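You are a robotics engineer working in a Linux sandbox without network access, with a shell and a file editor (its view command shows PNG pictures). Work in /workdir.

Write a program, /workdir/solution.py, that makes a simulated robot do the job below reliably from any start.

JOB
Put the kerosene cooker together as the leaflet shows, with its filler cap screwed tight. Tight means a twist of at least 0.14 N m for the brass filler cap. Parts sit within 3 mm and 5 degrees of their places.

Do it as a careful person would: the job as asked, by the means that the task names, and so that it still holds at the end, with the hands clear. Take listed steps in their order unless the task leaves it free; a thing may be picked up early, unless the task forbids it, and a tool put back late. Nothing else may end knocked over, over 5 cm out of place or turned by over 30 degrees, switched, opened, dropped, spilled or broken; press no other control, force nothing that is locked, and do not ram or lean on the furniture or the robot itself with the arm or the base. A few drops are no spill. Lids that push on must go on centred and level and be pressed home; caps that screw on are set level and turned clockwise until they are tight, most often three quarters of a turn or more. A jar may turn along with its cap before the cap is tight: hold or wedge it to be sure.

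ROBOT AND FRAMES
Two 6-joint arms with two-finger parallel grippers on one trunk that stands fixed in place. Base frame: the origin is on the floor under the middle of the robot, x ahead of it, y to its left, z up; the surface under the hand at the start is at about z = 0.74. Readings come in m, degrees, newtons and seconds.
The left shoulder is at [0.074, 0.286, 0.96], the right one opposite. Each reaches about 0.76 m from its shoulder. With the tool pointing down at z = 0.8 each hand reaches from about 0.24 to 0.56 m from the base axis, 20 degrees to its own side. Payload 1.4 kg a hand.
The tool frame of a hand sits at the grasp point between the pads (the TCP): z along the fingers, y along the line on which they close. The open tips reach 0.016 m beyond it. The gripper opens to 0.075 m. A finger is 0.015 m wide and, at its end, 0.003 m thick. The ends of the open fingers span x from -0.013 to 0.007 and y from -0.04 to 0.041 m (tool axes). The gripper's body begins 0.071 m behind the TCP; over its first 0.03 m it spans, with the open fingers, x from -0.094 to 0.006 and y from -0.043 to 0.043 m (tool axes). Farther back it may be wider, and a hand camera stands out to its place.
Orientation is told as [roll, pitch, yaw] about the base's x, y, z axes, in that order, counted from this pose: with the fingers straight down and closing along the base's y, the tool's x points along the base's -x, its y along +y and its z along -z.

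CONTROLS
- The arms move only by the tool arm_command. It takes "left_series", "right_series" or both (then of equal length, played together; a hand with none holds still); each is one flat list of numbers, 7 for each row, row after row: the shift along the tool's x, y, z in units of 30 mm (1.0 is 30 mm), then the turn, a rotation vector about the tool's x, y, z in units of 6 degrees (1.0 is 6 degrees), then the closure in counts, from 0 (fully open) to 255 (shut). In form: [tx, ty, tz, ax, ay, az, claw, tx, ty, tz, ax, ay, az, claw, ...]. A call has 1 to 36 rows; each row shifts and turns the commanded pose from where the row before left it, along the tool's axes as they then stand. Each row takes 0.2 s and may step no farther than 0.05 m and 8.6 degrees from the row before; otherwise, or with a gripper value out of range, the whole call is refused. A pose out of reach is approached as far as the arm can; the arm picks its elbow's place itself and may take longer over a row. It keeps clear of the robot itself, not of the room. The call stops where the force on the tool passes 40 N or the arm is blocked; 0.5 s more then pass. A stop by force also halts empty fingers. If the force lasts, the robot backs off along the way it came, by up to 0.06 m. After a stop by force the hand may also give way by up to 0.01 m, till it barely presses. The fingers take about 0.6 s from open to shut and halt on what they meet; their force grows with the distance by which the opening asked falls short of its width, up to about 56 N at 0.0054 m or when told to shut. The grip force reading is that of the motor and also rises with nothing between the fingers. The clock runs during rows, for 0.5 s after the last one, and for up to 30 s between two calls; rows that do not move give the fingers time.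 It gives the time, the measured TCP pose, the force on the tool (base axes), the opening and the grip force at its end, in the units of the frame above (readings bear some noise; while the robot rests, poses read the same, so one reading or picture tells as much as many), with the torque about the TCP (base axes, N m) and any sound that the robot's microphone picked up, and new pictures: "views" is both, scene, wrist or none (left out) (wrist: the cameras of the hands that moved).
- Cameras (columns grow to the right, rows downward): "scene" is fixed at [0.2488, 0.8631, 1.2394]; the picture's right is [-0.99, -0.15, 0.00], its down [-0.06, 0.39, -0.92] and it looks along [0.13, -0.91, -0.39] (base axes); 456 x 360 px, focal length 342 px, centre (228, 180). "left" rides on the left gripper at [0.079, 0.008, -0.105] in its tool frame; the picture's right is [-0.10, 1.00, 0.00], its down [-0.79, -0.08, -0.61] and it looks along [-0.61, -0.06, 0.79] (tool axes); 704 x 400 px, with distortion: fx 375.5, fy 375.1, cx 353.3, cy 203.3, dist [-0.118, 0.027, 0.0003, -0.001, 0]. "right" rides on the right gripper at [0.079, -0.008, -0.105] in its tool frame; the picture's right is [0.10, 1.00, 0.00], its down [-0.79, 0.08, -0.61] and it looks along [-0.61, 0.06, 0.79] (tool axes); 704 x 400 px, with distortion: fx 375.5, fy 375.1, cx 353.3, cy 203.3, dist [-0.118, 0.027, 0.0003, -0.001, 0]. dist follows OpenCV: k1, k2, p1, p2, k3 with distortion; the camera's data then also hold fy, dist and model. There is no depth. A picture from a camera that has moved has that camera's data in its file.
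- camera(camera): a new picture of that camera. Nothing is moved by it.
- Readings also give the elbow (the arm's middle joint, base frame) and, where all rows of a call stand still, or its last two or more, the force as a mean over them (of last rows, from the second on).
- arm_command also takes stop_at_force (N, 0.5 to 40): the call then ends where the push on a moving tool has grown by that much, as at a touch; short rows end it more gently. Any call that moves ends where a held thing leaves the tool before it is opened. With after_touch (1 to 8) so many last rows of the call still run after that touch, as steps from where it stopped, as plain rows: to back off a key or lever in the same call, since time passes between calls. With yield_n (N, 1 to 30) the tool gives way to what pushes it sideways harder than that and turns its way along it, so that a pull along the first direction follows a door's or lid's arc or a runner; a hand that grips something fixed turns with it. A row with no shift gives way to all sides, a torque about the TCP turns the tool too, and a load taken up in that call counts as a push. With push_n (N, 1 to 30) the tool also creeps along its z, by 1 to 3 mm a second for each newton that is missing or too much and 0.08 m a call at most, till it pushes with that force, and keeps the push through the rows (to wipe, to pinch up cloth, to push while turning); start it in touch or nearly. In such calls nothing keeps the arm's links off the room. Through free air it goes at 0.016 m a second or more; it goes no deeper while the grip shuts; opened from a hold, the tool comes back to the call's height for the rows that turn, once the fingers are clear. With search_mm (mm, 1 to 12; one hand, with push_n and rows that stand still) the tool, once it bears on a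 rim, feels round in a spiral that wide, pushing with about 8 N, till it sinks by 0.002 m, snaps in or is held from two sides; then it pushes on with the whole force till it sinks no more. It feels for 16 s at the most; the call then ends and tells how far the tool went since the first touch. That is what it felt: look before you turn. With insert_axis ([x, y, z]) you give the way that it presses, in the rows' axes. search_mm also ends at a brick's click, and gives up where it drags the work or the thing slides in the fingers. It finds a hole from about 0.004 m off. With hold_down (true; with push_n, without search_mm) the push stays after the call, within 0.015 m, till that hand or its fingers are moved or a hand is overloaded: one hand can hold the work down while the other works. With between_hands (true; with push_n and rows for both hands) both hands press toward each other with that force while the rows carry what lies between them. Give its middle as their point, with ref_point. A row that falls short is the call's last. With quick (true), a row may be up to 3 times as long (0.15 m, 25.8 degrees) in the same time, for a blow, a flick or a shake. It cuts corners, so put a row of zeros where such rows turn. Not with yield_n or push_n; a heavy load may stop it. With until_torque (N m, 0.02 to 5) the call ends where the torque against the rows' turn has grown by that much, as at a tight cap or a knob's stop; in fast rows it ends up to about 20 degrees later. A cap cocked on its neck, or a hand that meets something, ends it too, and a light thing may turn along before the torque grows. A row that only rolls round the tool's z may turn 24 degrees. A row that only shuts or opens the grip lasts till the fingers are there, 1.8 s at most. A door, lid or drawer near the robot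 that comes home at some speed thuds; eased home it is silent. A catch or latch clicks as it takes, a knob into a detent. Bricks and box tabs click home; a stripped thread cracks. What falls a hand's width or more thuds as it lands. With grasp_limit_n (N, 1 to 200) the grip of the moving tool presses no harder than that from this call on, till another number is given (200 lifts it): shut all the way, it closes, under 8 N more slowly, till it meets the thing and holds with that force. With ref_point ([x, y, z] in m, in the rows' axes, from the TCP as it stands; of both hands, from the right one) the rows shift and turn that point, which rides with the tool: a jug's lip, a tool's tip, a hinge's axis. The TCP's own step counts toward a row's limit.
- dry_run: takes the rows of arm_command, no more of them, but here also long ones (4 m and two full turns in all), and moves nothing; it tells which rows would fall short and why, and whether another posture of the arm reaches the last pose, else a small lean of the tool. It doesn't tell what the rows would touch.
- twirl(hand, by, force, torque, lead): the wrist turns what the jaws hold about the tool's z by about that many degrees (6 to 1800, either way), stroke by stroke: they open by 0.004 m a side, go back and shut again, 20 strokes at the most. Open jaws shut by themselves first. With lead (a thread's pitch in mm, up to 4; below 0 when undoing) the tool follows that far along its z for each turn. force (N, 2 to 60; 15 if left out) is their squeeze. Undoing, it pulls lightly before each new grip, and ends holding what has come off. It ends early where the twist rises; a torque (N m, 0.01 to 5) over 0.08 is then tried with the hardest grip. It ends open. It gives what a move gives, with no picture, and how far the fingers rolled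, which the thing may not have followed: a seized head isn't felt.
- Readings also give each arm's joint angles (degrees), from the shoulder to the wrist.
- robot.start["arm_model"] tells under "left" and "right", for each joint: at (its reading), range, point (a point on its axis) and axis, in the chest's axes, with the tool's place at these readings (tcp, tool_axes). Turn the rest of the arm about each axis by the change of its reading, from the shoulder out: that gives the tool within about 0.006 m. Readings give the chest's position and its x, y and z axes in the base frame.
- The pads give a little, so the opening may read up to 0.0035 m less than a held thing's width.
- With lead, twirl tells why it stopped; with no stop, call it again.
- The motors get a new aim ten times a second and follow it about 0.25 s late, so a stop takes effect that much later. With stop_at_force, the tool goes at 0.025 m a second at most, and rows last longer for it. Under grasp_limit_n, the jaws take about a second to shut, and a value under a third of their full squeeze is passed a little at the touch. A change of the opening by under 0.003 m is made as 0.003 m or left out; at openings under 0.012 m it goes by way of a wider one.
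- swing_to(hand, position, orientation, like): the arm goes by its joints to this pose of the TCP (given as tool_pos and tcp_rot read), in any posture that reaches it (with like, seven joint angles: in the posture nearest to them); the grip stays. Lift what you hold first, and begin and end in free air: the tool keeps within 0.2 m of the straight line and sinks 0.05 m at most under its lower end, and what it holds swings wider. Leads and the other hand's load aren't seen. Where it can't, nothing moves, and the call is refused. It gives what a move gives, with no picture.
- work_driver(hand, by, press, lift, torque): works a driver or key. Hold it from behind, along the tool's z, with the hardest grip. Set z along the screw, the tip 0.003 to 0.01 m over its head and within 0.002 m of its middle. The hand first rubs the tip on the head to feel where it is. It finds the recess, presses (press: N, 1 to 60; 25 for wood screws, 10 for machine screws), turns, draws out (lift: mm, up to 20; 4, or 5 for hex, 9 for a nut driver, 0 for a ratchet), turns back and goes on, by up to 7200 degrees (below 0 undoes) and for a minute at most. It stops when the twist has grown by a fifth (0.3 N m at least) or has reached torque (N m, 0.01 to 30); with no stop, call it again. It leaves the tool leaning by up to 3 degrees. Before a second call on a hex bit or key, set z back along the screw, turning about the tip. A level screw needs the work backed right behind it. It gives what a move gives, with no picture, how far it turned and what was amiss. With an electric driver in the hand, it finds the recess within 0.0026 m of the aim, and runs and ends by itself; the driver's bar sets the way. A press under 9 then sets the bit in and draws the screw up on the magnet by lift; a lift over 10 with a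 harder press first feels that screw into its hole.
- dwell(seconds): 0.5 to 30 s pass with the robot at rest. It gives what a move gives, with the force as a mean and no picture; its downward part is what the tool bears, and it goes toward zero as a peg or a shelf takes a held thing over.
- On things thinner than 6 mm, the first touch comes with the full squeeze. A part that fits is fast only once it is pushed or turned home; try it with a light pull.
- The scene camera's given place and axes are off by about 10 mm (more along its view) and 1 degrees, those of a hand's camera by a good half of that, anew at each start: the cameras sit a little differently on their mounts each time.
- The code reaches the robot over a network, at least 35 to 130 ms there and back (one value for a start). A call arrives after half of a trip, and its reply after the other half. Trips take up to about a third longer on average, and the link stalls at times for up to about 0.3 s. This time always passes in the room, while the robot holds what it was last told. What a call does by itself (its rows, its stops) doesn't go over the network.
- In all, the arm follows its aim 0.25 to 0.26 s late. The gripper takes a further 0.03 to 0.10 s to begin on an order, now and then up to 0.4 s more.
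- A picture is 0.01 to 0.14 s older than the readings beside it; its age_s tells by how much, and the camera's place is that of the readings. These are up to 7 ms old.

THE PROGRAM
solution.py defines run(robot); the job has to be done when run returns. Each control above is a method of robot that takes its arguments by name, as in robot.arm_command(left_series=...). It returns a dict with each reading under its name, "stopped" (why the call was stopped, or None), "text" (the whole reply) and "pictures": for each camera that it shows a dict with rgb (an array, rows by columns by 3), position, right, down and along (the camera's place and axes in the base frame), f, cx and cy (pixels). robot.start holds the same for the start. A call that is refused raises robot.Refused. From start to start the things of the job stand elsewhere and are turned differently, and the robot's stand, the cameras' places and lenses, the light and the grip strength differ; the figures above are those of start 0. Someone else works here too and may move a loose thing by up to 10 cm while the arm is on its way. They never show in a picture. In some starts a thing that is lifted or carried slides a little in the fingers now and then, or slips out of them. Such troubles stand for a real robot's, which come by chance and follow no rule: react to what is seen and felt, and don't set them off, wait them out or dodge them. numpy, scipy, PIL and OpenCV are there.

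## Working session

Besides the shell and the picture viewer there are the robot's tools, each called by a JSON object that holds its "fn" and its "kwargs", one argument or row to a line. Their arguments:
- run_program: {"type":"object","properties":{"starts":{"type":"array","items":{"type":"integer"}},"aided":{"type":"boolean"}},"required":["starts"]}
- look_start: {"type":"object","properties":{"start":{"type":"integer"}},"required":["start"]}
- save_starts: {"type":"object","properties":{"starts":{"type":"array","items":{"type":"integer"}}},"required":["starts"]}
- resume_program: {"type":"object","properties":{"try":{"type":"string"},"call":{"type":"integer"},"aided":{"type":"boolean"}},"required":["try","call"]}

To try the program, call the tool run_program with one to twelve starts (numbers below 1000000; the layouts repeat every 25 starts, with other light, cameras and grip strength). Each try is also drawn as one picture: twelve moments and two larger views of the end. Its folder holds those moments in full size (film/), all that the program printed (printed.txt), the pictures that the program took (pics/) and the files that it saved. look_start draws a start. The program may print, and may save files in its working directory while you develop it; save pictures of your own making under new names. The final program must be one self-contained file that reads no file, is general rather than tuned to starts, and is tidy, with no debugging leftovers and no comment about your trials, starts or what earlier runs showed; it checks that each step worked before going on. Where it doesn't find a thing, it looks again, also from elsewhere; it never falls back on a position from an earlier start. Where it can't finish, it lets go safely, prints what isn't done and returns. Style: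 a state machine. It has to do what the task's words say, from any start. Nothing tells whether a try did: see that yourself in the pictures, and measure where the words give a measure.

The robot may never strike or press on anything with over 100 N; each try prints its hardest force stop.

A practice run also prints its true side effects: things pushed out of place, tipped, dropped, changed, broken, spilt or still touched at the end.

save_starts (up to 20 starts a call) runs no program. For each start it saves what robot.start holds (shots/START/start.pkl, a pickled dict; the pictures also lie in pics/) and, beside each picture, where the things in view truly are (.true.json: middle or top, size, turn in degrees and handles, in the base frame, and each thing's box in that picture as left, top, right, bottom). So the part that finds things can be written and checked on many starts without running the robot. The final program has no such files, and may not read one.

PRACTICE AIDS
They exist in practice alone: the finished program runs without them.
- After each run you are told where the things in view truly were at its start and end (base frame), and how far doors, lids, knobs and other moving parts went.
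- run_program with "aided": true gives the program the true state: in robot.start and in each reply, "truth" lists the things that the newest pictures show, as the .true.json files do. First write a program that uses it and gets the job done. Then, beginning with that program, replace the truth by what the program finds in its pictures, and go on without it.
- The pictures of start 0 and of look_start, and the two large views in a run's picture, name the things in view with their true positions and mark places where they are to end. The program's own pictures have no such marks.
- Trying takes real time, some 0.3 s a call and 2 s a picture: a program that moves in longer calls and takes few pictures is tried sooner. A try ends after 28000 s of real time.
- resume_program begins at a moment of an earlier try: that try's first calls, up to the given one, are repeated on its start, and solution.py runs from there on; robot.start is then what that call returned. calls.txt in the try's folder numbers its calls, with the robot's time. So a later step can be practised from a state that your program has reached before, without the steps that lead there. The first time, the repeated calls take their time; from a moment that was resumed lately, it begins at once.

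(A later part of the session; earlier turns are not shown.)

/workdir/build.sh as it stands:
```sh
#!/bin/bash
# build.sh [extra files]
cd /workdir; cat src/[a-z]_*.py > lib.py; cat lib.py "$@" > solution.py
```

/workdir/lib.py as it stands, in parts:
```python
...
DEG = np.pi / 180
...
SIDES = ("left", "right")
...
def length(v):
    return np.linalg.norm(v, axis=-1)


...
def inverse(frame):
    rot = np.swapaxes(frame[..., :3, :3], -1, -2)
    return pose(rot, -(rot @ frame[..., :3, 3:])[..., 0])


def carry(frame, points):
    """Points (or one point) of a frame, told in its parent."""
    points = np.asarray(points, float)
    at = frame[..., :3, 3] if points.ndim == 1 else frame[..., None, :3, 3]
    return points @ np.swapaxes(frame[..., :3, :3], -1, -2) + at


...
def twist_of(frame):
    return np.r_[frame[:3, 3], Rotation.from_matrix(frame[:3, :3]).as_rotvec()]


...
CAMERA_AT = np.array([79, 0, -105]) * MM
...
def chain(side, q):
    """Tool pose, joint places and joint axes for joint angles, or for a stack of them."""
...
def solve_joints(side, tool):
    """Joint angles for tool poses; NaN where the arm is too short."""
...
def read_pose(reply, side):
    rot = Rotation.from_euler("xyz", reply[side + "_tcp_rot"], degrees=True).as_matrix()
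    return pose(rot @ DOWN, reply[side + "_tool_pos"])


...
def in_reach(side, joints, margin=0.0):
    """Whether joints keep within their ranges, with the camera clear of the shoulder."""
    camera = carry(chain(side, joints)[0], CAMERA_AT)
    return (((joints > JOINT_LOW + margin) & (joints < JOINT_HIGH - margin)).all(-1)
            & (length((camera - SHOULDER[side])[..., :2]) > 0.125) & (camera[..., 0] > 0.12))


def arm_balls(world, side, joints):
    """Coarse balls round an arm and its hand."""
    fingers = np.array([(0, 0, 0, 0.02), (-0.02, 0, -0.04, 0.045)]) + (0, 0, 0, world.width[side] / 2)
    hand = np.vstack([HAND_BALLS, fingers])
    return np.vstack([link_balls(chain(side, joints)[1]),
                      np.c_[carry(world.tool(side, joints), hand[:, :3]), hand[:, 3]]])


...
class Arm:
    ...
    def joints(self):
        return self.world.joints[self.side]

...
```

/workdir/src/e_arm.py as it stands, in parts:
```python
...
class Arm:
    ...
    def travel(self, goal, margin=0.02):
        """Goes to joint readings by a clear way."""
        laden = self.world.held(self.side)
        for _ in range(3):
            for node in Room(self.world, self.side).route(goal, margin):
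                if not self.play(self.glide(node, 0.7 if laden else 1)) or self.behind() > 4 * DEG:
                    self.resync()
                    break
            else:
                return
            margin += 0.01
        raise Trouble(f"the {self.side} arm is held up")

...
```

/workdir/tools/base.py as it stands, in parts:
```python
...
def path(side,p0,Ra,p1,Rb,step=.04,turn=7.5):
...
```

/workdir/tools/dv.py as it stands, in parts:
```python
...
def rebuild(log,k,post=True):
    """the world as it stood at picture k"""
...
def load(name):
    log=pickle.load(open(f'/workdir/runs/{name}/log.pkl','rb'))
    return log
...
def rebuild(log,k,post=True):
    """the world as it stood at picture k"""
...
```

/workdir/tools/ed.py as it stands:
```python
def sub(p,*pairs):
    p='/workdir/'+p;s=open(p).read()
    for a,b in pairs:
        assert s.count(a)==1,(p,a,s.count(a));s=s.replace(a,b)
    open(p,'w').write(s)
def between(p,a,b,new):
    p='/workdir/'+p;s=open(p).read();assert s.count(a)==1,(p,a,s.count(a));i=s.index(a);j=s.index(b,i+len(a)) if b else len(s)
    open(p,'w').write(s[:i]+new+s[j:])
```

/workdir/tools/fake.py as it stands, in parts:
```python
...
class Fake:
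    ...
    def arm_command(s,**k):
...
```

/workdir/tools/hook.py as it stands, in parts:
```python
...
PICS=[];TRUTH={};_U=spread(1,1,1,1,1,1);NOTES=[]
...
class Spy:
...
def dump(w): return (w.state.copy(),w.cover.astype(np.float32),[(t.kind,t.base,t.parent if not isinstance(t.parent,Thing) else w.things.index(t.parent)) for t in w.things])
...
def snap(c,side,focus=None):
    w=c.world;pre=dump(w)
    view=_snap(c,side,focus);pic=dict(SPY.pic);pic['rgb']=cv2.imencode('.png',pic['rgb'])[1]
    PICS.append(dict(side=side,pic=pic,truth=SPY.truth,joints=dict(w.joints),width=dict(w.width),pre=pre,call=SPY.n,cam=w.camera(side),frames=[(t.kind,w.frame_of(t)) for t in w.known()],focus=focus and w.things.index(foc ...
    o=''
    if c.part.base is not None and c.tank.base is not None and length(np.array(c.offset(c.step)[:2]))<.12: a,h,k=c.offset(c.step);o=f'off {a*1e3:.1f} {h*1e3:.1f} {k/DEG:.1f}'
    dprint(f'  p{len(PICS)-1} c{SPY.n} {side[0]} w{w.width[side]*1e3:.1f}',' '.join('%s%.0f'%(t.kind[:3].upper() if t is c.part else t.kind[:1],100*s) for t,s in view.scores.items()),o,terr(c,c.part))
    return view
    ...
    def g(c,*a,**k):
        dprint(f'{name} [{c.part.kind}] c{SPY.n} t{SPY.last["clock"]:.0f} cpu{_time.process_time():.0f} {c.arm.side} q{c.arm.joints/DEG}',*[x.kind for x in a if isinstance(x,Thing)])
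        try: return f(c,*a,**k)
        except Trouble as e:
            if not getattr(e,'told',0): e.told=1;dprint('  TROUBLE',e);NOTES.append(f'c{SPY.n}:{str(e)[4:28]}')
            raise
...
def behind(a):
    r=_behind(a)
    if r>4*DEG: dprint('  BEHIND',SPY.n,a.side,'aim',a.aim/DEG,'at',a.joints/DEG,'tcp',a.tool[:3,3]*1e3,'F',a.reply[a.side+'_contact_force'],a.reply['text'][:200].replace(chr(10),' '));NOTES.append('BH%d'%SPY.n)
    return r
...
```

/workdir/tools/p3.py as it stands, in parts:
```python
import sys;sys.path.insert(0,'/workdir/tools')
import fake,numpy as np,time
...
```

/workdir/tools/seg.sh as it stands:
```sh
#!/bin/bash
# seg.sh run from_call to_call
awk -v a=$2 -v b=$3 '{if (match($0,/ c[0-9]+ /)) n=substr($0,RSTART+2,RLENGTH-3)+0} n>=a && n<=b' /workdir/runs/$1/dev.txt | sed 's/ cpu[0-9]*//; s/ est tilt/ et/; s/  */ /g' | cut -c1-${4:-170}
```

```bash
cd /workdir && cat tools/dv.py; cat src/c_vision.py; grep -n "^survey\|^seek\|^approach" runs/020_start17/dev.txt | head -5 | cut -c1-100;  grep -h "^seek\|^approach" runs/018_*/dev.txt | grep " c40 " | cut -c1-50
```

```text
import sys,pickle,json,time;sys.path.insert(0,'/workdir')
from lib import *
np.set_printoptions(precision=2,suppress=True,linewidth=200)
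def montage(ims,cols,name):
    h=max(i.shape[0] for i in ims);w=max(i.shape[1] for i in ims)
    ims=[cv2.copyMakeBorder(i,0,h-i.shape[0],0,w-i.shape[1],0) for i in ims]
    while len(ims)%cols: ims.append(np.zeros_like(ims[0]))
    cv2.imwrite(name,np.vstack([np.hstack(ims[i:i+cols]) for i in range(0,len(ims),cols)]))
def overlay(w,view,things=None,scale=1,text='',mask=True):
    im=(255*(view.colour[...,::-1].clip(0,255)/255.)**.8).astype(np.uint8)
    if mask:
        e=cv2.Canny((view.depth<5).astype(np.uint8)*255,50,100)>0;im[e]=(255,128,0)
    im=cv2.resize(im,None,fx=scale,fy=scale,interpolation=cv2.INTER_CUBIC)
    for t in things or w.known():
        e=w.outline(view,t)
        if not len(e): continue
        F=inverse(w.camera(view.side,view.joints))@w.frame_of(t);uv,_=e.drawn(view.lens,F);_,off,ww=view.match(e,F,3)
        for u,o,k in zip(uv,off,ww): cv2.circle(im,(int(((u[0]+.5)*scale-.5)*8),int(((u[1]+.5)*scale-.5)*8)),6,(0,255,0) if k>0 and abs(o)<1 else (255,0,255),-1,cv2.LINE_AA,3)
    im=im[::-1,::-1].copy();cv2.putText(im,text,(3,14),0,.45,(0,255,255),1);return im
def kind_of(name):
    for k in('inner sleeve','outer sleeve','tank','burner','jacket','leg','support','cap','board'):
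        if k in name: return k
def true_scene(start):
    out={}
    for c in['scene','left','right']:
        for t in json.load(open(f'/workdir/shots/{start}/pics/000_{c}.true.json'))['things']:
            k=kind_of(t['name'])
            if k: out[k,tuple(t['centre'])]=(k,pose(turn(UP,t['yaw']*DEG),[*t['centre'][:2],.752 if k=='board' else t['foot_top_z'][0]]))
    return list(out.values())

def rebuild(log,k,post=True):
    """the world as it stood at picture k"""
    p=log['pics'][k];w=World(log['start']);state,cover,things=p['pre']
    for kind,base,parent in things: w.add(kind)
    for t,(kind,base,parent) in zip(w.things,things): t.base=base;t.parent=w.things[parent] if isinstance(parent,int) else parent
    w.state=state.copy();w.cover=cover.astype(float);w.cover=(w.cover+w.cover.T)/2+1e-11*np.eye(len(state));w.joints=dict(p['joints']);w.width=dict(p['width']);w.floor=TABLE_TOP
    v=View(p['pic'],p['side'],w.joints[p['side']].copy());w.cover_robot(v)
    sc=w.observe(v) if post else None
    return w,v,sc

def load(name):
    log=pickle.load(open(f'/workdir/runs/{name}/log.pkl','rb'))
    return log
def pic(p):
    q=dict(p['pic'])
    if q['rgb'].ndim<3 or q['rgb'].shape[0]>1000: q['rgb']=cv2.imdecode(q['rgb'],1)
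    return q
def rebuild(log,k,post=True):
    """the world as it stood at picture k"""
    p=log['pics'][k];w=World(log['start']);state,cover,things=p['pre']
    for kind,base,parent in things: w.add(kind)
    for t,(kind,base,parent) in zip(w.things,things): t.base=base;t.parent=w.things[parent] if isinstance(parent,int) else parent
    w.state=state.copy();w.cover=cover.astype(float);w.cover=(w.cover+w.cover.T)/2+1e-11*np.eye(len(state));w.joints=dict(p['joints']);w.width=dict(p['width'])
    v=View(pic(p),p['side'],w.joints[p['side']].copy());w.cover_robot(v);v.camera=w.camera(v.side)
    if post:
        w.observe(v)
        if p.get('focus') is not None: w.follow(v,w.things[p['focus']])
    return w,v,v.scores
# ---------------------------------------------------------------- pictures

DIRECTIONS = 12


def camera_pose(picture):
    axes = np.array([picture["right"], picture["down"], picture["along"]], float).T
    return pose(Rotation.from_matrix(axes).as_matrix(), picture["position"])


class Lens:
    def __init__(self, picture):
        self.focal = np.array([picture["f"], picture.get("fy", picture["f"])])
        self.centre = np.array([picture["cx"], picture["cy"]])
        self.distortion = np.array(picture.get("dist", np.zeros(5)), float)
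        self.size = np.array(picture["rgb"].shape[1::-1])

    def project(self, points):
        depth = np.maximum(points[..., 2], MM)
        x, y = points[..., 0] / depth, points[..., 1] / depth
        k1, k2, p1, p2, k3 = self.distortion
        r = np.minimum(x * x + y * y, 4)
        gain = 1 + r * (k1 + r * (k2 + r * k3))
        bent = [x * gain + 2 * p1 * x * y + p2 * (r + 2 * x * x),
                y * gain + 2 * p2 * x * y + p1 * (r + 2 * y * y)]
        return np.stack(bent, -1) * self.focal + self.centre

    def rays(self, pixels):
        matrix = np.array([[self.focal[0], 0, self.centre[0]], [0, self.focal[1], self.centre[1]],
                           [0, 0, 1]])
        flat = cv2.undistortPointsIter(np.asarray(pixels, float).reshape(-1, 1, 2), matrix,
                                       self.distortion, None, None, (3, 20, 1e-8)).reshape(-1, 2)
        return np.c_[flat, np.ones(len(flat))]

    def coarse_rays(self):
        """A ray for each square of four pixels."""
        return self.rays(grid((0.5, 0.5), self.size, 2))


class Sight:
    """What a camera can see past the robot's own hands and arms."""

    def __init__(self, lens):
        self.lens = lens
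        self.depth = np.full(lens.size[::-1], 9, np.float32)

    def cover(self, pieces, rim):
        """Marks convex pieces, given by points in the camera's frame, with a rim in pixels."""
        for points in sorted(pieces, key=lambda piece: -piece[:, 2].min()):
            if points[:, 2].max() > 0.02:
                points = np.maximum(points, (-9, -9, 0.012))
                hull = cv2.convexHull(np.round(self.lens.project(points)).astype(np.int32))
                cv2.fillConvexPoly(self.depth, hull, points[:, 2].min())
                cv2.polylines(self.depth, [hull], True, points[:, 2].min(), 2 * rim + 1)

    def place(self, pixels, border=3):
        """Rows and columns of pixels, and whether they lie in the picture."""
        inside = ((pixels >= border) & (pixels < self.lens.size - border - 1)).all(-1)
        spot = np.where(inside[..., None], pixels + 0.5, 0).astype(int)
        return spot[..., 1], spot[..., 0], inside

    def shows(self, points, border=3, depth=None):
        row, column, inside = self.place(self.lens.project(points), border)
        depth = self.depth if depth is None else depth
        return inside & (points[..., 2] > 0.03) & (points[..., 2] < depth[row, column])


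class Outline:
    """Samples along a thing's visible edges, in the thing's own frame."""

    def __init__(self, points, tangents):
        self.points, self.tangents = points, tangents

    def __len__(self):
        return len(self.points)

    def pick(self, which):
        return Outline(self.points[which], self.tangents[which])

    def thinned(self, count):
        return self.pick(np.linspace(0, len(self) - 1, min(count, len(self))).astype(int))

    def drawn(self, lens, frame):
        pixels = lens.project(carry(frame, self.points))
        return pixels, unit(lens.project(carry(frame, self.points + 1e-4 * self.tangents)) - pixels)


class View(Sight):
    """One picture, and the search for a model's edges in it."""

    def __init__(self, picture, side, joints):
        super().__init__(Lens(picture))
        self.side, self.joints, self.camera, self.scores = side, joints, None, {}
        self.colour = cv2.GaussianBlur(picture["rgb"].astype(np.float32), (0, 0), 0.6)
        self.maps = {}

    def sample(self, image, pixels):
        pixels = pixels.astype(np.float32)
        return cv2.remap(image, pixels[..., 0], pixels[..., 1], cv2.INTER_LINEAR,
                         borderMode=cv2.BORDER_REPLICATE)

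    def outline(self, shape, frame, others=(), spacing=4):
        """The edges of a shape at a pose in the camera's frame, less what is hidden."""
        eye = inverse(frame)[:3, 3]
        step = max(spacing * length(eye - shape.middle) / self.lens.focal[0], MM)
        edges = Outline(*shape.edges(eye, step))
        edges = edges.pick(self.shows(carry(frame, edges.points)))
        for other, place in [(shape, frame), *others]:
            back = inverse(place)
            edges = edges.pick(~other.hides(carry(back @ frame, edges.points), back[:3, 3]))
        return edges

    def match(self, edges, frame, reach):
        """For each sample the nearest clear edge across it: its plane, distance and weight."""
        pixels, along = edges.drawn(self.lens, frame)
        across = np.c_[-along[:, 1], along[:, 0]]
        steps = np.arange(-2 * reach - 2, 2 * reach + 3) / 2
        line = pixels[:, None] + steps[:, None] * across[:, None]
        colour = sum(self.sample(self.colour, line + k * along[:, None]) for k in (-1.5, 0, 1.5)) / 3
        slope = length(colour[:, 2:] - colour[:, :-2])
        before, here, after = slope[:, :-2], slope[:, 1:-1], slope[:, 2:]
        row, column, inside = self.place(line[:, 2:-2])
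        free = inside & (self.depth[row, column] > carry(frame, edges.points)[:, 2:])
        contrast = here / (colour[:, 2:-2].mean(2) + 25) * ((here > before) & (here >= after) & free)
        steps = steps[2:-2]
        liked = np.minimum(contrast, 0.35) * np.exp(-0.5 * (steps / (0.6 * reach)) ** 2)
        best = np.arange(len(edges)), liked.argmax(1)
        bend = np.minimum(before[best] - 2 * here[best] + after[best], -1e-6)
        away = steps[best[1]] + np.clip(0.25 * (before[best] - after[best]) / bend, -0.25, 0.25)
        found = pixels + away[:, None] * across
        planes = np.cross(self.lens.rays(found), self.lens.rays(found + along))
        planes *= self.lens.focal[0] / length(planes[:, :2])[:, None]
        return planes, away, np.clip((contrast[best] - 0.025) / 0.1, 0, 1)

    def unevenness(self, points):
        """How much the brightness varies over some points in the camera's frame; None if hidden."""
        points = points[self.shows(points)] if self.shows(points).mean() > 0.8 else []
        if len(points):
            dark, light = np.percentile(self.sample(self.colour, self.lens.project(points)[None]).mean(2), (8, 92))
            return (light - dark) / (light + 10)

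    def edge_map(self, blur):
        """For each direction, how much an edge that runs that way stands out near each pixel."""
        if blur not in self.maps:
            scale = 32 * (cv2.GaussianBlur(self.colour.mean(2), (0, 0), 3) + 25)[..., None]
            dx, dy = (cv2.Scharr(self.colour, -1, *way) / scale for way in ((1, 0), (0, 1)))
            xx, xy, yy = (dx * dx).sum(2), (dx * dy).sum(2), (dy * dy).sum(2)
            slope = np.sqrt((xx + yy) / 2 + np.hypot((xx - yy) / 2, xy))
            bearing = np.arctan2(2 * xy, xx - yy) / 2
            grid = np.dstack(np.meshgrid(*map(np.arange, self.lens.size)))
            step = np.dstack([np.cos(bearing), np.sin(bearing)])
            crest = (slope >= self.sample(slope, grid + step)) & (slope > self.sample(slope, grid - step))
            free = self.depth > 0.15
            crest = crest * free * np.clip((slope - 0.02) / 0.06, 0, 1)
            layers = []
            for k in range(DIRECTIONS):
                layer = crest * np.maximum(np.cos(2 * (bearing - k * np.pi / DIRECTIONS)), 0) ** 4
                layer = np.minimum(cv2.GaussianBlur(layer, (0, 0), blur) * blur * 2.5, 1)
                layers.append((layer - cv2.blur(layer, (31, 31))) * free)
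            self.maps[blur] = np.round(100 * np.array(layers)).astype(np.int8)
        return self.maps[blur]

    def support(self, pixels, along, blur):
        """How well the picture's edges bear out samples at these pixels (about 0 to 1 each)."""
        layer = np.round(np.arctan2(along[..., 0], -along[..., 1]) / np.pi * DIRECTIONS).astype(int)
        row, column, inside = self.place(pixels)
        return self.edge_map(blur)[layer % DIRECTIONS, row, column] * inside / 100


def misfit(planes, points, frame):
    """Distances in pixels of points from their matched edges, and their slopes for a nudge."""
    seen = carry(frame, points)
    error = np.sum(planes * seen, 1) / seen[:, 2]
    slope = (planes - error[:, None] * UP) / seen[:, 2:] @ frame[:3, :3]
    return error, np.c_[slope, np.cross(points, slope)]


1:survey [cap] c0 t0 cpu1 left q[20.6  6.1 95.7 78.4 89.7 20.4]
14:seek [cap] c40 t56 cpu37 left q[ 33.5  -7.7 106.6  67.2  91.8   8.6] cap
18:approach [cap] c46 t77 cpu84 left q[ 33.5  -7.7 106.7  67.2  91.8   8.5]
70:approach [burner] c203 t542 cpu118 left q[-36.4  45.1  67.9  64.6  81.9 -63.9]
93:approach [inner sleeve] c250 t671 cpu130 left q[-34.1  50.3  47.2  64.5  87.8  -2.2]
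seek [cap] c40 t61 cpu41 left q[ 33.4  -8.  106.8 
seek [cap] c40 t59 cpu42 left q[ 33.7  -8.  106.7 
seek [cap] c40 t61 cpu42 left q[ 33.5  -8.3 106.9 
seek [cap] c40 t59 cpu42 left q[ 33.8  -7.9 106.7 
seek [cap] c40 t56 cpu42 left q[ 33.5  -8.1 106.9 
seek [cap] c40 t58 cpu42 left q[ 33.4  -7.9 107.1 
seek [cap] c40 t58 cpu42 left q[ 33.6  -8.1 106.8 
seek [cap] c40 t60 cpu42 left q[ 33.5  -7.8 106.6 
```

```bash
cd /workdir && python3 - <<'E'
import sys;sys.path.insert(0,'/workdir/tools')
from ed import *
sub('src/e_arm.py',('self.behind() > 4 * DEG','self.behind() > 6 * DEG'))
sub('tools/hook.py',("PICS.append(dict(side=side","pic['rgb']=np.frombuffer(pic['rgb'].tobytes(),np.uint8)\n    PICS.append(dict(side=side"))
E
./build.sh tools/hook.py; rm -rf runs/020_start{0,1,2,18,10,6,14,19,12}
```

```text
(no output)
```

{"fn": "run_program", "kwargs": {
  "starts": [0,1,2,18,10,14],
  "aided": true
}}

```text
start 0: the program ran to its end; ended at 1603 s after 639 calls; force stops 0; side effects: none; picture: runs/021_start0/film.png
truly, at the start (base frame, m): teal kerosene tank middle [0.44, -0.08, 0.787], turned -90.0 degrees; wick burner middle [0.297, 0.127, 0.791], turned -22.0 degrees; capped inner sleeve middle [0.286, 0.32, 0.791], turned -20.0 degrees; pierced outer sleeve middle [0.515, 0.26, 0.789], turned 37.0 degrees; red heat jacket middle [0.531, 0.119, 0.797], turned -168.0 degrees; cooker leg middle [0.295, -0.425, 0.827], turned -90.0 degrees; cooker leg middle [0.365, -0.425, 0.827], turned -90.0 degrees; cooker leg middle [0.435, -0.425, 0.827], turned -90.0 degrees; cooker leg middle [0.505, -0.425, 0.827], turned -90.0 degrees; black pan support middle [0.55, -0.297, 0.765], turned -62.0 degrees; brass filler cap middle [0.356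, -0.239, 0.762], turned 10.0 degrees; cream work board middle [0.4, -0.08, 0.754], turned -90.0 degrees
truly, at the end (base frame, m): teal kerosene tank middle [0.44, -0.08, 0.787], turned -90.0 degrees; wick burner middle [0.439, -0.08, 0.846], turned -53.0 degrees; capped inner sleeve middle [0.439, -0.079, 0.89], turned -13.0 degrees; pierced outer sleeve middle [0.439, -0.079, 0.888], turned 5.0 degrees; red heat jacket middle [0.439, -0.08, 0.896], turned -150.0 degrees; cooker leg middle [0.496, -0.026, 0.882], turned -34.0 degrees; cooker leg middle [0.384, -0.134, 0.882], turned -34.0 degrees; cooker leg middle [0.386, -0.024, 0.882], turned -34.0 degrees; cooker leg middle [0.494, -0.136, 0.882], turned -57.0 degrees; black pan support middle [0.441, -0.081, 0.954], turned -2.0 degrees; brass filler cap middle [0.364, -0.079, 0.822], turned 29.0 degrees; cream work board middle [0.4, -0.08, 0.754], turned -90.0 degrees
The cooker is assembled, its cap tight.
c639 p184 t1602 cpu184 ['BH469', 'BH470', 'BH471', 'c471:left arm is held up', 'BH472', 'BH500', 'BH543', 'BH559', 'BH564', 'BH587', 'BH609', 'BH634', 'BH639']

start 1: the program ran to its end; ended at 2247 s after 891 calls; force stops 0; side effects: none; picture: runs/021_start1/film.png
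truly, at the start (base frame, m): teal kerosene tank middle [0.519, -0.013, 0.787], turned -91.0 degrees; wick burner middle [0.392, 0.23, 0.791], turned 109.0 degrees; capped inner sleeve middle [0.339, 0.355, 0.791], turned 19.0 degrees; pierced outer sleeve middle [0.538, 0.363, 0.789], turned -173.0 degrees; red heat jacket middle [0.533, 0.209, 0.797], turned -90.0 degrees; cooker leg middle [0.339, -0.32, 0.827], turned -90.0 degrees; cooker leg middle [0.409, -0.32, 0.827], turned -90.0 degrees; cooker leg middle [0.479, -0.321, 0.827], turned -90.0 degrees; cooker leg middle [0.549, -0.321, 0.827], turned -90.0 degrees; black pan support middle [0.571, -0.22, 0.765], turned 87.0 degrees; brass filler cap middle [0.498, -0.443, 0.75], turned -146.0 degrees; cream work board middle [0.446, 0.024, 0.754], turned -90.0 degrees
truly, at the end (base frame, m): teal kerosene tank middle [0.519, -0.013, 0.787], turned -91.0 degrees; wick burner middle [0.518, -0.012, 0.846], turned 84.0 degrees; capped inner sleeve middle [0.518, -0.013, 0.89], turned -48.0 degrees; pierced outer sleeve middle [0.518, -0.012, 0.888], turned 157.0 degrees; red heat jacket middle [0.518, -0.012, 0.896], turned -115.0 degrees; cooker leg middle [0.577, 0.041, 0.882], turned -80.0 degrees; cooker leg middle [0.573, -0.069, 0.882], turned -58.0 degrees; cooker leg middle [0.463, -0.065, 0.882], turned -59.0 degrees; cooker leg middle [0.467, 0.045, 0.882], turned -47.0 degrees; black pan support middle [0.521, -0.011, 0.954], turned 88.0 degrees; brass filler cap middle [0.443, -0.011, 0.822], turned -164.0 degrees
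The cooker is assembled, its cap tight.
c891 p261 t2247 cpu301 ["c87:cap's ends are not to be", 'BH155', 'BH156', 'BH157', 'c157:left arm is held up', 'c561:leg is not where it was', 'c577:leg is not where it was', 'BH679', 'BH680', 'BH681', 'c681:left arm is held up', 'BH849', 'BH850']

start 2: the program ran to its end; ended at 2760 s after 1156 calls; force stops 0; side effects: none; picture: runs/021_start2/film.png
truly, at the start (base frame, m): teal kerosene tank middle [0.442, 0.043, 0.787], turned -90.0 degrees; wick burner middle [0.259, 0.065, 0.791], turned -96.0 degrees; capped inner sleeve middle [0.436, 0.449, 0.791], turned -60.0 degrees; pierced outer sleeve middle [0.489, 0.358, 0.789], turned -90.0 degrees; red heat jacket middle [0.488, 0.228, 0.797], turned -90.0 degrees; cooker leg middle [0.296, -0.301, 0.827], turned -90.0 degrees; cooker leg middle [0.366, -0.301, 0.827], turned -90.0 degrees; cooker leg middle [0.436, -0.302, 0.827], turned -90.0 degrees; cooker leg middle [0.506, -0.302, 0.827], turned -90.0 degrees; black pan support middle [0.539, -0.176, 0.765], turned 125.0 degrees; brass filler cap middle [0.527, -0.369, 0.762], turned -47.0 degrees
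truly, at the end (base frame, m): teal kerosene tank middle [0.444, 0.057, 0.787], turned -82.0 degrees; wick burner middle [0.444, 0.058, 0.846], turned -63.0 degrees; capped inner sleeve middle [0.443, 0.058, 0.89], turned -122.0 degrees; pierced outer sleeve middle [0.443, 0.058, 0.888], turned -130.0 degrees; red heat jacket middle [0.444, 0.057, 0.896], turned -123.0 degrees; cooker leg middle [0.397, -0.005, 0.882], turned -37.0 degrees; cooker leg middle [0.491, 0.12, 0.882], turned 177.0 degrees; cooker leg middle [0.382, 0.104, 0.882], turned -40.0 degrees; cooker leg middle [0.506, 0.011, 0.882], turned -70.0 degrees; black pan support middle [0.444, 0.058, 0.954], turned -172.0 degrees; brass filler cap middle [0.369, 0.046, 0.822], turned 69.0 degrees
The cooker is assembled, its cap tight.
c1156 p363 t2760 cpu397 ['c710:leg does not go home', 'c786:leg sits askew', 'c892:leg sits askew']

start 18: the program ran to its end; ended at 1680 s after 682 calls; force stops 0; side effects: none; picture: runs/021_start18/film.png
truly, at the start (base frame, m): teal kerosene tank middle [0.497, 0.073, 0.787], turned -90.0 degrees; wick burner middle [0.31, 0.085, 0.791], turned 86.0 degrees; capped inner sleeve middle [0.432, 0.363, 0.791], turned 169.0 degrees; pierced outer sleeve middle [0.574, 0.416, 0.789], turned -17.0 degrees; red heat jacket middle [0.54, 0.258, 0.797], turned -90.0 degrees; cooker leg middle [0.355, -0.274, 0.827], turned -90.0 degrees; cooker leg middle [0.425, -0.273, 0.827], turned -90.0 degrees; cooker leg middle [0.495, -0.272, 0.827], turned -90.0 degrees; cooker leg middle [0.565, -0.272, 0.827], turned -90.0 degrees; black pan support middle [0.6, -0.138, 0.765], turned 118.0 degrees; brass filler cap middle [0.275, -0.115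, 0.755], turned 25.0 degrees; cream work board middle [0.457, 0.072, 0.754], turned -90.0 degrees
truly, at the end (base frame, m): teal kerosene tank middle [0.497, 0.073, 0.787], turned -90.0 degrees; wick burner middle [0.496, 0.074, 0.846], turned 98.0 degrees; red heat jacket middle [0.496, 0.074, 0.896], turned -112.0 degrees; cooker leg middle [0.474, -0.182, 0.758], turned -46.0 degrees; cooker leg middle [0.441, 0.128, 0.882], turned -46.0 degrees; cooker leg middle [0.552, 0.019, 0.882], turned -57.0 degrees; cooker leg middle [0.443, 0.018, 0.882], turned -56.0 degrees; black pan support middle [0.6, -0.138, 0.765], turned 118.0 degrees; brass filler cap middle [0.421, 0.073, 0.822], turned 136.0 degrees
Not done: leg, support; no grasp takes the leg to its place.
c682 p201 t1680 cpu237 ['STOP480', 'c480:leg slipped out of the f', 'c661:rasp takes the leg to it', 'c661:rasp takes the leg to it', 'c661:rasp takes the leg to it', 'c669:rasp takes the leg to it', 'c669:rasp takes the leg to it', 'c675:rasp takes the leg to it', 'c675:rasp takes the leg to it', 'c681:rasp takes the leg to it']

start 10: the program ran to its end; ended at 1942 s after 806 calls; force stops 0; side effects: none; picture: runs/021_start10/film.png
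truly, at the start (base frame, m): teal kerosene tank middle [0.498, 0.07, 0.787], turned -90.0 degrees; wick burner middle [0.31, 0.213, 0.791], turned 80.0 degrees; capped inner sleeve middle [0.372, 0.411, 0.791], turned -123.0 degrees; pierced outer sleeve middle [0.583, 0.414, 0.789], turned 140.0 degrees; red heat jacket middle [0.543, 0.255, 0.797], turned -90.0 degrees; cooker leg middle [0.353, -0.275, 0.827], turned -90.0 degrees; cooker leg middle [0.423, -0.275, 0.827], turned -90.0 degrees; cooker leg middle [0.493, -0.275, 0.827], turned -90.0 degrees; cooker leg middle [0.563, -0.275, 0.827], turned -90.0 degrees; black pan support middle [0.533, -0.14, 0.765], turned -90.0 degrees; brass filler cap middle [0.414, -0.33, 0.762], turned 3.0 degrees; cream work board middle [0.458, 0.07, 0.754], turned -90.0 degrees
truly, at the end (base frame, m): teal kerosene tank middle [0.497, 0.071, 0.787], turned -91.0 degrees; wick burner middle [0.496, 0.071, 0.846], turned 93.0 degrees; capped inner sleeve middle [0.497, 0.07, 0.89], turned 177.0 degrees; pierced outer sleeve middle [0.496, 0.071, 0.888], turned 104.0 degrees; red heat jacket middle [0.497, 0.072, 0.896], turned -107.0 degrees; cooker leg middle [0.553, 0.126, 0.882], turned -57.0 degrees; cooker leg middle [0.443, 0.127, 0.882], turned -47.0 degrees; cooker leg middle [0.553, 0.016, 0.882], turned -57.0 degrees; cooker leg middle [0.442, 0.017, 0.882], turned -46.0 degrees; black pan support middle [0.498, 0.072, 0.954], turned -90.0 degrees; brass filler cap middle [0.421, 0.072, 0.822], turned -31.0 degrees
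The cooker is assembled, its cap tight.
c806 p248 t1942 cpu233 ['c602:leg does not go home', 'BH764']

start 14: the program ran to its end; ended at 1766 s after 718 calls; force stops 0; side effects: none; picture: runs/021_start14/film.png
truly, at the start (base frame, m): teal kerosene tank middle [0.495, 0.068, 0.787], turned -88.0 degrees; wick burner middle [0.348, 0.336, 0.791], turned 151.0 degrees; capped inner sleeve middle [0.322, 0.104, 0.791], turned -162.0 degrees; pierced outer sleeve middle [0.543, 0.394, 0.789], turned 5.0 degrees; red heat jacket middle [0.534, 0.255, 0.797], turned -88.0 degrees; cooker leg middle [0.361, -0.281, 0.827], turned -88.0 degrees; cooker leg middle [0.431, -0.279, 0.827], turned -88.0 degrees; cooker leg middle [0.501, -0.277, 0.827], turned -88.0 degrees; cooker leg middle [0.571, -0.274, 0.827], turned -88.0 degrees; black pan support middle [0.608, -0.141, 0.765], turned -97.0 degrees; brass filler cap middle [0.394, -0.208, 0.762], turned 62.0 degrees; cream work board middle [0.455, 0.067, 0.754], turned -88.0 degrees
truly, at the end (base frame, m): teal kerosene tank middle [0.494, 0.069, 0.787], turned -89.0 degrees; wick burner middle [0.493, 0.069, 0.846], turned 114.0 degrees; capped inner sleeve middle [0.494, 0.069, 0.89], turned -154.0 degrees; pierced outer sleeve middle [0.494, 0.07, 0.888], turned -51.0 degrees; red heat jacket middle [0.494, 0.069, 0.896], turned -101.0 degrees; cooker leg middle [0.548, 0.125, 0.882], turned -77.0 degrees; cooker leg middle [0.551, 0.015, 0.882], turned -55.0 degrees; cooker leg middle [0.441, 0.012, 0.882], turned -43.0 degrees; cooker leg middle [0.438, 0.122, 0.882], turned -43.0 degrees; black pan support middle [0.495, 0.068, 0.954], turned -88.0 degrees; brass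 filler cap middle [0.418, 0.067, 0.822], turned 80.0 degrees
The cooker is assembled, its cap tight.
c718 p208 t1766 cpu218 ['c426:leg is not where it was', 'BH678']
```

```bash
cd /workdir; grep -h BEHIND runs/021_start0/dev.txt runs/021_start1/dev.txt runs/021_start10/dev.txt runs/021_start14/dev.txt | sed 's/clock.*//; s/  */ /g' | cut -c1-200; sed -n '466,473p' runs/021_start0/calls.txt | cut -c1-200
```

```text
 BEHIND 469 left aim [-71. 33.9 61. 77.6 55.3 -86.6] at [-60.5 28.2 58.3 74.5 60.8 -71.6] tcp [ 310.8 -88.6 1042.3] F [3.5, 0.4, 3.3] 
 BEHIND 470 left aim [-64.9 27.9 65.4 75.2 56.7 -79.5] at [-60.6 28.1 58.6 74. 60.8 -72.3] tcp [ 311.2 -90. 1042.2] F [2.0, 2.4, 1.2] 
 BEHIND 471 left aim [-61.1 14.8 70.2 76.1 60.6 -72.9] at [-60.6 28.1 58.5 74.1 60.8 -72.4] tcp [ 311.2 -90. 1042.3] F [2.1, 1.8, 2.3] 
 BEHIND 472 left aim [ 33.7 -8.4 107. 66.5 92.2 8.4] at [ 29.2 -7.8 101.5 70.9 86.7 8.7] tcp [ 276.9 446. 1029.5] F [2.1, 0.1, 1.2] 
 BEHIND 500 left aim [ 33.7 -8.4 107. 66.5 92.2 8.4] at [ 29.3 -8. 102. 70. 87.7 9.1] tcp [ 279.7 445.2 1028.8] F [2.1, 0.1, 1.7] 
 BEHIND 543 left aim [ 33.7 -8.4 107. 66.5 92.2 8.4] at [ 29.3 -8.1 102.5 70.2 86.6 8.6] tcp [ 275.7 446.3 1026.3] F [-0.4, -1.1, -0.3] 
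 BEHIND 559 left aim [ 33.7 -8.4 107. 66.5 92.2 8.4] at [ 29.4 -8.1 102.3 70.2 86.6 8.6] tcp [ 275.8 446.9 1027.5] F [0.9, -0.3, -0.5] 
 BEHIND 564 left aim [-46.4 3.8 106.3 24.9 105.8 -49.9] at [-49.6 4.2 106.1 29. 103.9 -48.6] tcp [ 266.7 -76.9 1013.1] F [0.3, 0.0, 0.9] 
 BEHIND 587 left aim [ 33.7 -8.4 107. 66.5 92.2 8.4] at [ 29.2 -8.2 103. 70.1 87.6 8.5] tcp [ 276.1 442.8 1024.3] F [-0.4, -0.8, -1.9] 
 BEHIND 609 left aim [-61.4 -15.3 124.3 29.4 85.8 5.9] at [-64.8 -14.5 123.3 34.5 85.5 6. ] tcp [200. 7.9 985.6] F [0.7, -1.3, 1.5] 
 BEHIND 634 left aim [ 33.7 -8.4 107. 66.5 92.2 8.4] at [ 29.2 -8.1 102.5 69.8 86.8 9. ] tcp [ 277.5 446.6 1027.2] F [0.5, 0.0, 0.4] 
 BEHIND 639 left aim [ 33.7 -8.4 107. 66.5 92.2 8.4] at [ 29.3 -8.2 102.5 69.8 86.8 9. ] tcp [ 277.1 446.7 1027.1] F [1.5, 0.1, 0.6] 
 BEHIND 155 left aim [-66.7 16.1 100. 74. 53.4 -97.4] at [-57.4 13.6 100.9 72.9 57.3 -87.6] tcp [265.7 89.1 935.8] F [-0.5, 2.7, -0.3] 
 BEHIND 156 left aim [-66.7 16.1 100. 74. 53.4 -97.4] at [-57.4 13.8 100.8 72.9 57.3 -87.6] tcp [265.7 89. 935.3] F [-1.4, 1.9, -1.1] 
 BEHIND 157 left aim [-66.7 16.1 100. 74. 53.4 -97.4] at [-57.4 13.8 100.8 72.9 57.3 -87.6] tcp [265.8 89. 935.3] F [-0.7, 2.6, -0.4] 
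 BEHIND 679 left aim [-66. 20.6 94.4 19.9 69.9 -16.3] at [-62.6 22.6 91.7 25.5 71.2 -8.1] tcp [327.8 -98.3 944.9] F [1.2, -2.2, 0.2] 
 BEHIND 680 left aim [-66. 20.6 94.4 19.9 69.9 -16.3] at [-62.5 22.6 91.7 25.4 71.3 -8. ] tcp [327.8 -98.3 944.9] F [0.6, -2.4, 0.3] 
 BEHIND 681 left aim [-66. 20.6 94.4 19.9 69.9 -16.3] at [-62.6 22.6 91.7 25.4 71.3 -8. ] tcp [327.7 -98.3 944.9] F [0.1, -1.8, 0.1] 
 BEHIND 849 right aim [ 20.4 25.7 70.8 31.7 96.5 -18.8] at [ 20.5 24.2 75.2 30.2 95.7 -19.2] tcp [ 566.8 -137.7 1033.1] F [-1.5, -1.5, -4.8] 
 BEHIND 850 right aim [39.2 36.2 54.3 53. 87.4 -2.4] at [39.6 32.7 59.8 50.5 89. -3.2] tcp [ 452.9 34. 1008.9] F [-2.6, -1.7, -4.2] 
 BEHIND 764 left aim [-44.2 10. 86.4 17.9 97.6 18.8] at [-44.9 7.4 90.6 16.5 97. 17.4] tcp [ 421.2 -56.7 1089.9] F [1.7, -3.0, -1.3] 
 BEHIND 678 right aim [48.6 46.7 34.6 58.7 91.5 3.1] at [49.6 42.5 41.8 54.7 93.7 2.2] tcp [ 424.9 111.4 1014.8] F [-0.8, -2.0, -3.0] 
466 1181.0 s arm_command
467 1181.1 s camera
468 1186.3 s arm_command
469 1189.1 s arm_command
470 1190.0 s arm_command
471 1190.8 s arm_command
472 1196.8 s arm_command
473 1198.0 s arm_command
```

```bash
cd /workdir && export OMP_NUM_THREADS=1 && cat > tools/h1.py <<'E'
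import sys;sys.path.insert(0,'/workdir/tools')
from dv import *
for name,call,q in(('021_start0',469,[-60.5,28.2,58.3,74.5,60.8,-71.6]),('021_start1',155,[-57.4,13.6,100.9,72.9,57.3,-87.6]),('021_start1',679,[-62.6,22.6,91.7,25.5,71.2,-8.1])):
    log=load(name);k=max(i for i,p in enumerate(log['pics']) if p['call']<call);w,v,_=rebuild(log,k,False);q=np.array(q)*DEG
    print(name,log['pics'][k]['call'],'right',w.joints['right']/DEG,'left before',w.joints['left']/DEG)
    A=arm_balls(w,'left',q);B=arm_balls(w,'right',w.joints['right']);g=length(A[:,None,:3]-B[:,:3])-A[:,None,3]-B[:,3]
    for f in np.argsort(g.ravel())[:3]:
        i,j=np.unravel_index(f,g.shape);print('   gap %.0f'%(g[i,j]*1e3),i,A[i]*1e3,j,B[j]*1e3)
    T,P,_=chain('left',q);print('   cam',carry(T,CAMERA_AT)*1e3,'places',P[2:5]*1e3,'tool',T[:3,3]*1e3)
    T,P,_=chain('right',w.joints['right']);print('   Rcam',carry(T,CAMERA_AT)*1e3,'places',P[2:5].ravel()*1e3,'tool',T[:3,3]*1e3)
E
python3 tools/h1.py; grep -n "dry_run" -r tools/*.py | head -5; grep -rh -i "fall short\|falls short\|fell short" runs/*/printed.txt runs/*/dev.txt 2>/dev/null | cut -c1-400 | sort | uniq | head -5
```

```text
021_start0 467 right [20.85 31.85 66.95 58.76 91.11  6.8 ] left before [-23.56  49.26  59.8   38.99 121.74  42.96]
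   gap 39 12 [ 329.74  -94.81 1157.73   20.  ] 7 [ 365.44 -183.66 1198.78   45.  ]
   gap 45 16 [ 312.08 -101.67 1144.69   20.  ] 6 [ 326.3  -198.57 1195.15   45.  ]
   gap 45 12 [ 329.74  -94.81 1157.73   20.  ] 6 [ 326.3  -198.57 1195.15   45.  ]
   cam [ 198.75  -91.4  1080.47] places [[ 131.28  174.01 1192.66]
 [ 249.9   -35.64 1267.51]
 [ 261.76  -56.61 1197.54]] tool [ 320.72  -70.08 1036.5 ]
   Rcam [ 381.82 -163.12 1034.13] places [ 208.89 -243.29 1184.25  443.72 -153.84 1206.05  470.11 -143.79 1137.65] tool [ 491.  -133.7  967.2]
021_start1 150 right [ 38.91  54.04  50.95  71.96  82.38 -64.2 ] left before [ 33.37  -7.94 106.7   65.84  92.55   8.45]
   gap 56 10 [ 235.17   26.09 1132.9    45.  ] 6 [ 339.95  -74.03 1112.34   45.  ]
   gap 57 10 [ 235.17   26.09 1132.9    45.  ] 5 [ 307.25 -100.43 1113.24   45.  ]
   gap 60 11 [ 232.61   30.1  1096.21   45.  ] 6 [ 339.95  -74.03 1112.34   45.  ]
   cam [162.44   9.33 979.88] places [[ 104.22  230.85 1216.6 ]
 [ 237.74   22.08 1169.6 ]
 [ 232.61   30.1  1096.21]] tool [264.78  77.88 934.12]
   Rcam [ 466.51 -102.5   957.56] places [ 241.84 -153.23 1115.04  438.07    5.16 1109.64  441.14    7.64 1035.75] tool [444.13 -12.08 864.88]
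021_start1 677 right [23.74 41.19 57.33 44.05 87.49 -3.54] left before [-17.12  42.85  54.84  74.62 128.59  96.2 ]
   gap 58 36 [313.38 -96.99 987.22  45.  ] 31 [ 442.74 -135.88  999.89   33.  ]
   gap 58 11 [ 252.    -70.4  1101.07   45.  ] 5 [ 314.11 -188.25 1166.33   45.  ]
   gap 60 11 [ 252.    -70.4  1101.07   45.  ] 4 [ 275.79 -205.1  1162.5    45.  ]
   cam [231.06 -22.74 973.88] places [[ 115.89  192.17 1203.73]
 [ 230.02  -27.99 1157.59]
 [ 252.    -70.4  1101.07]] tool [ 326.41 -110.26  951.18]
   Rcam [ 455.56 -131.4   999.41] places [ 237.47 -221.96 1158.66  467.4  -120.84 1181.68  508.57 -102.73 1122.92] tool [567.3 -71.9 964.2]
```

```bash
cd /workdir && cat > tools/x5.py <<'E'

import pickle
def rows_to(side,a,b):
    t=twist_of(inverse(chain(side,a)[0])@chain(side,b)[0])
    return [*(t[:3]/.03),*(t[3:]/(6*DEG)),255]
def run(robot):
    np.set_printoptions(precision=1,suppress=True,linewidth=200)
    r=robot.arm_command(left_series=[0,0,0,0,0,0,255])
    Q={s:solve_joints(s,read_pose(r,s)) for s in SIDES};print({s:Q[s]/DEG for s in Q})
    goal=np.array([-66.7,16.1,100,74,53.4,-97.4])*DEG
    path=np.linspace(Q['left'],goal,30)
    d=robot.dry_run(left_series=[float(x) for a,b in zip(path,path[1:]) for x in rows_to('left',a,b)])
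    print({k:v for k,v in d.items() if k!='pictures'})
    rng=np.random.default_rng(0);out=[]
    while len(out)<400:
        q=rng.uniform((-75,-30,40,-20,40,-110),(-20,60,140,84,140,110))*DEG
        T=chain('left',q)[0]
        if not in_reach('left',q,3*DEG) or T[2,3]<.84 or T[0,3]<.15: continue
        path=np.linspace(Q['left'],q,12)
        if not in_reach('left',path,DEG).all(): continue
        try: d=robot.dry_run(left_series=[float(x) for a,b in zip(path,path[1:]) for x in rows_to('left',a,b)])
        except robot.Refused as e: continue
        out.append((path,{k:v for k,v in d.items() if k!='pictures'}))
    pickle.dump((Q,out),open('dry.pkl','wb'))
    path=np.linspace(Q['left'],goal,34)
    r=robot.arm_command(left_series=[float(x) for a,b in zip(path,path[1:]) for x in rows_to('left',a,b)])
    print(r['text'][:1500]);print(list(r))
    for k in range(2):
        r=robot.arm_command(left_series=[0,0,0,0,0,0,255]);print(solve_joints('left',read_pose(r,'left'))/DEG)
    path=path[::-1]
    r=robot.arm_command(left_series=[float(x) for a,b in zip(path,path[1:]) for x in rows_to('left',a,b)])
    print('back',solve_joints('left',read_pose(r,'left'))/DEG)
E
./build.sh tools/x5.py; sed -n '148,157p' runs/021_start1/calls.txt; tools/seg.sh 021_start1 140 160 130 | grep -v BEHIND
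```

```text
148 356.4 s camera
149 361.5 s arm_command
150 361.6 s camera
151 365.4 s arm_command
152 369.0 s arm_command
153 372.6 s arm_command
154 377.4 s arm_command
155 384.7 s arm_command
156 385.5 s arm_command
157 386.3 s arm_command
check [cap] c141 t344 right q[ 34.6 20.5 128.7 -29.2 82.2 -3.1]
 p41 c142 r w44.6 t45 b30 i36 o40 j41 CAP30 off 1.7 0.3 0.2 | true [ 0.3 -76. 75. ] tilt 0 yaw -149.0 err [ 0. -1.6 0.3] et 0.2
 p42 c143 l w0.0 t46 b46 l22 s33 CAP43 off 0.4 -0.0 0.7 | true [ 0.3 -76. 75. ] tilt 0 yaw -149.0 err [ 0.1 -0.2 -0. ] et 0.7
take_cap [cap] c143 t344 right q[ 34.6 20.7 128.5 -29.2 82.2 -3.1]
 strokes right pitch 8 first -255 span 135
 p43 c148 r w44.6 t49 b71 b42 j56 CAP60 off 0.5 0.2 0.4 | true [ 0.3 -76. 75. ] tilt 0 yaw -149.0 err [-0.4 -0.4 0.2] et 0.4
 p44 c150 r w44.6 t47 b73 CAP65 b50 j61 off 0.5 0.1 0.2 | true [ 0.3 -76. 75. ] tilt 0 yaw -149.0 err [-0.3 -0.5 0.1] et 0.2
 TROUBLE the left arm is held up
recover [cap] c157 t386 right q[ 39.1 54.4 56.3 66.6 82.5 -64.1]
take_cap [cap] c158 t390 right q[ 38.8 53.3 52. 72.1 82. -64.5]
 strokes right pitch 8 first -255 span 135
```

{"fn": "resume_program", "kwargs": {
  "try": "021_start1",
  "call": 152
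}}

```text
start 1: the program ran to its end; ended at 418 s after 406 calls; force stops 0; side effects: none; picture: runs/022_start1/film.png
truly, at the start (base frame, m): teal kerosene tank middle [0.519, -0.013, 0.787], turned -91.0 degrees; wick burner middle [0.392, 0.23, 0.791], turned 109.0 degrees; capped inner sleeve middle [0.339, 0.355, 0.791], turned 19.0 degrees; pierced outer sleeve middle [0.538, 0.363, 0.789], turned -173.0 degrees; red heat jacket middle [0.533, 0.209, 0.797], turned -90.0 degrees; cooker leg middle [0.339, -0.32, 0.827], turned -90.0 degrees; cooker leg middle [0.409, -0.32, 0.827], turned -90.0 degrees; cooker leg middle [0.479, -0.321, 0.827], turned -90.0 degrees; cooker leg middle [0.549, -0.321, 0.827], turned -90.0 degrees; black pan support middle [0.571, -0.22, 0.765], turned 87.0 degrees; brass filler cap middle [0.498, -0.443, 0.75], turned -146.0 degrees; cream work board middle [0.446, 0.024, 0.754], turned -90.0 degrees
truly, at the end (base frame, m): teal kerosene tank middle [0.519, -0.013, 0.787], turned -91.0 degrees; wick burner middle [0.392, 0.23, 0.791], turned 109.0 degrees; capped inner sleeve middle [0.339, 0.355, 0.791], turned 19.0 degrees; pierced outer sleeve middle [0.538, 0.363, 0.789], turned -173.0 degrees; red heat jacket middle [0.533, 0.209, 0.797], turned -90.0 degrees; cooker leg middle [0.339, -0.32, 0.827], turned -90.0 degrees; cooker leg middle [0.409, -0.32, 0.827], turned -90.0 degrees; cooker leg middle [0.479, -0.321, 0.827], turned -90.0 degrees; black pan support middle [0.571, -0.22, 0.765], turned 87.0 degrees; brass filler cap middle [0.443, -0.012, 0.827], turned -149.0 degrees; cream work board middle [0.446, 0.024, 0.754], turned -90.0 degrees; kerosene cooker leaflet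 middle [0.745, 0.325, 0.873], turned -93.0 degrees
{'left': array([ 33.4,  -8. , 106.8,  65.8,  92.6,   8.5]), 'right': array([ 39.1,  53.7,  52.9,  70.3,  82.6, -63.9])}
{'stopped': None, 'text': 'left hand would fall short: row 28, 29 (row 28: the arm would meet the other arm; short by 0.016 m and 2.0 degrees; no clear posture reaches the last pose from here; it does with the tool turned by [-11.0, -5.0, -9.0] degrees about the base axes)', 'left hand would fall short': 'row 28, 29 (row 28: the arm would meet the other arm; short by 0.016 m and 2.0 degrees; no clear posture reaches the last pose from here; it does with the tool turned by [-11.0, -5.0, -9.0] degrees about the base axes)'}
clock: 409.2
left_tool_pos: [0.2584, 0.0714, 0.934]
left_tcp_rot: [9.9, -32.2, 25.3]
left_contact_force: [-0.4, 1.6, -0.6]
left_moment: [-0.04, 0.07, -0.01]
left_width: 0.0
left_grip_force: 33.3
left_joint angles: [59.1, 14.1, 0.0, 100.4, 73.7, 122.6, 89.6]
left_elbow: [0.103, 0.228, 1.2161]
left hand out of reach, approached as far as the arm can: row 31 (row 31: the arm would meet the other arm; short by 0.005 m and 1.0 degrees)
right_tool_pos: [0.4427, -0.0118, 0.8593]
right_tcp_rot: [0.4, -8.0, 103.2]
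right_contact_force: [0.6, 0.6, -0.2]
right_moment: [-0.01, 0.01, 0.02]
right_width: 0.0446
right_grip_force: 0.0
right_joint angles: [39.1, 53.7, 0.0, 52.9, 70.3, 82.6, -63.9]
right_elbow: [0.2409, -0.153, 1.116]
left joints allow a turn about the tool's z of: [0.0, -20.0]
chest position: [0.0, 0.0, 0.9599]
chest axes: [[1.0, 0.0, 0.0], [0.0, 1.0, 0.0], [0.0, 0.0, 1.0]]
['stopped', 'text', 'clock', 'left_tool_pos', 'left_tcp_rot', 'left_contact_force', 'left_moment', 'left_width', 'left_grip_force', 'left_joint angles', 'left_elbow', 'left hand out of reach, approached as far as the arm can', 'right_tool_pos', 'right_tcp_rot', 'right_contact_force', 'right_moment', 'right_width', 'right_grip_force', 'right_joint angles', 'right_elbow', "left joints allow a turn about the tool's z of", 'chest position', 'chest axes', 'pictures']
[-59.1  14.1 100.3  73.7  57.4 -89.6]
[-59.1  14.1 100.3  73.7  57.4 -89.6]
back [34.3  1.3 96.9 70.6 89.1  8.2]
```

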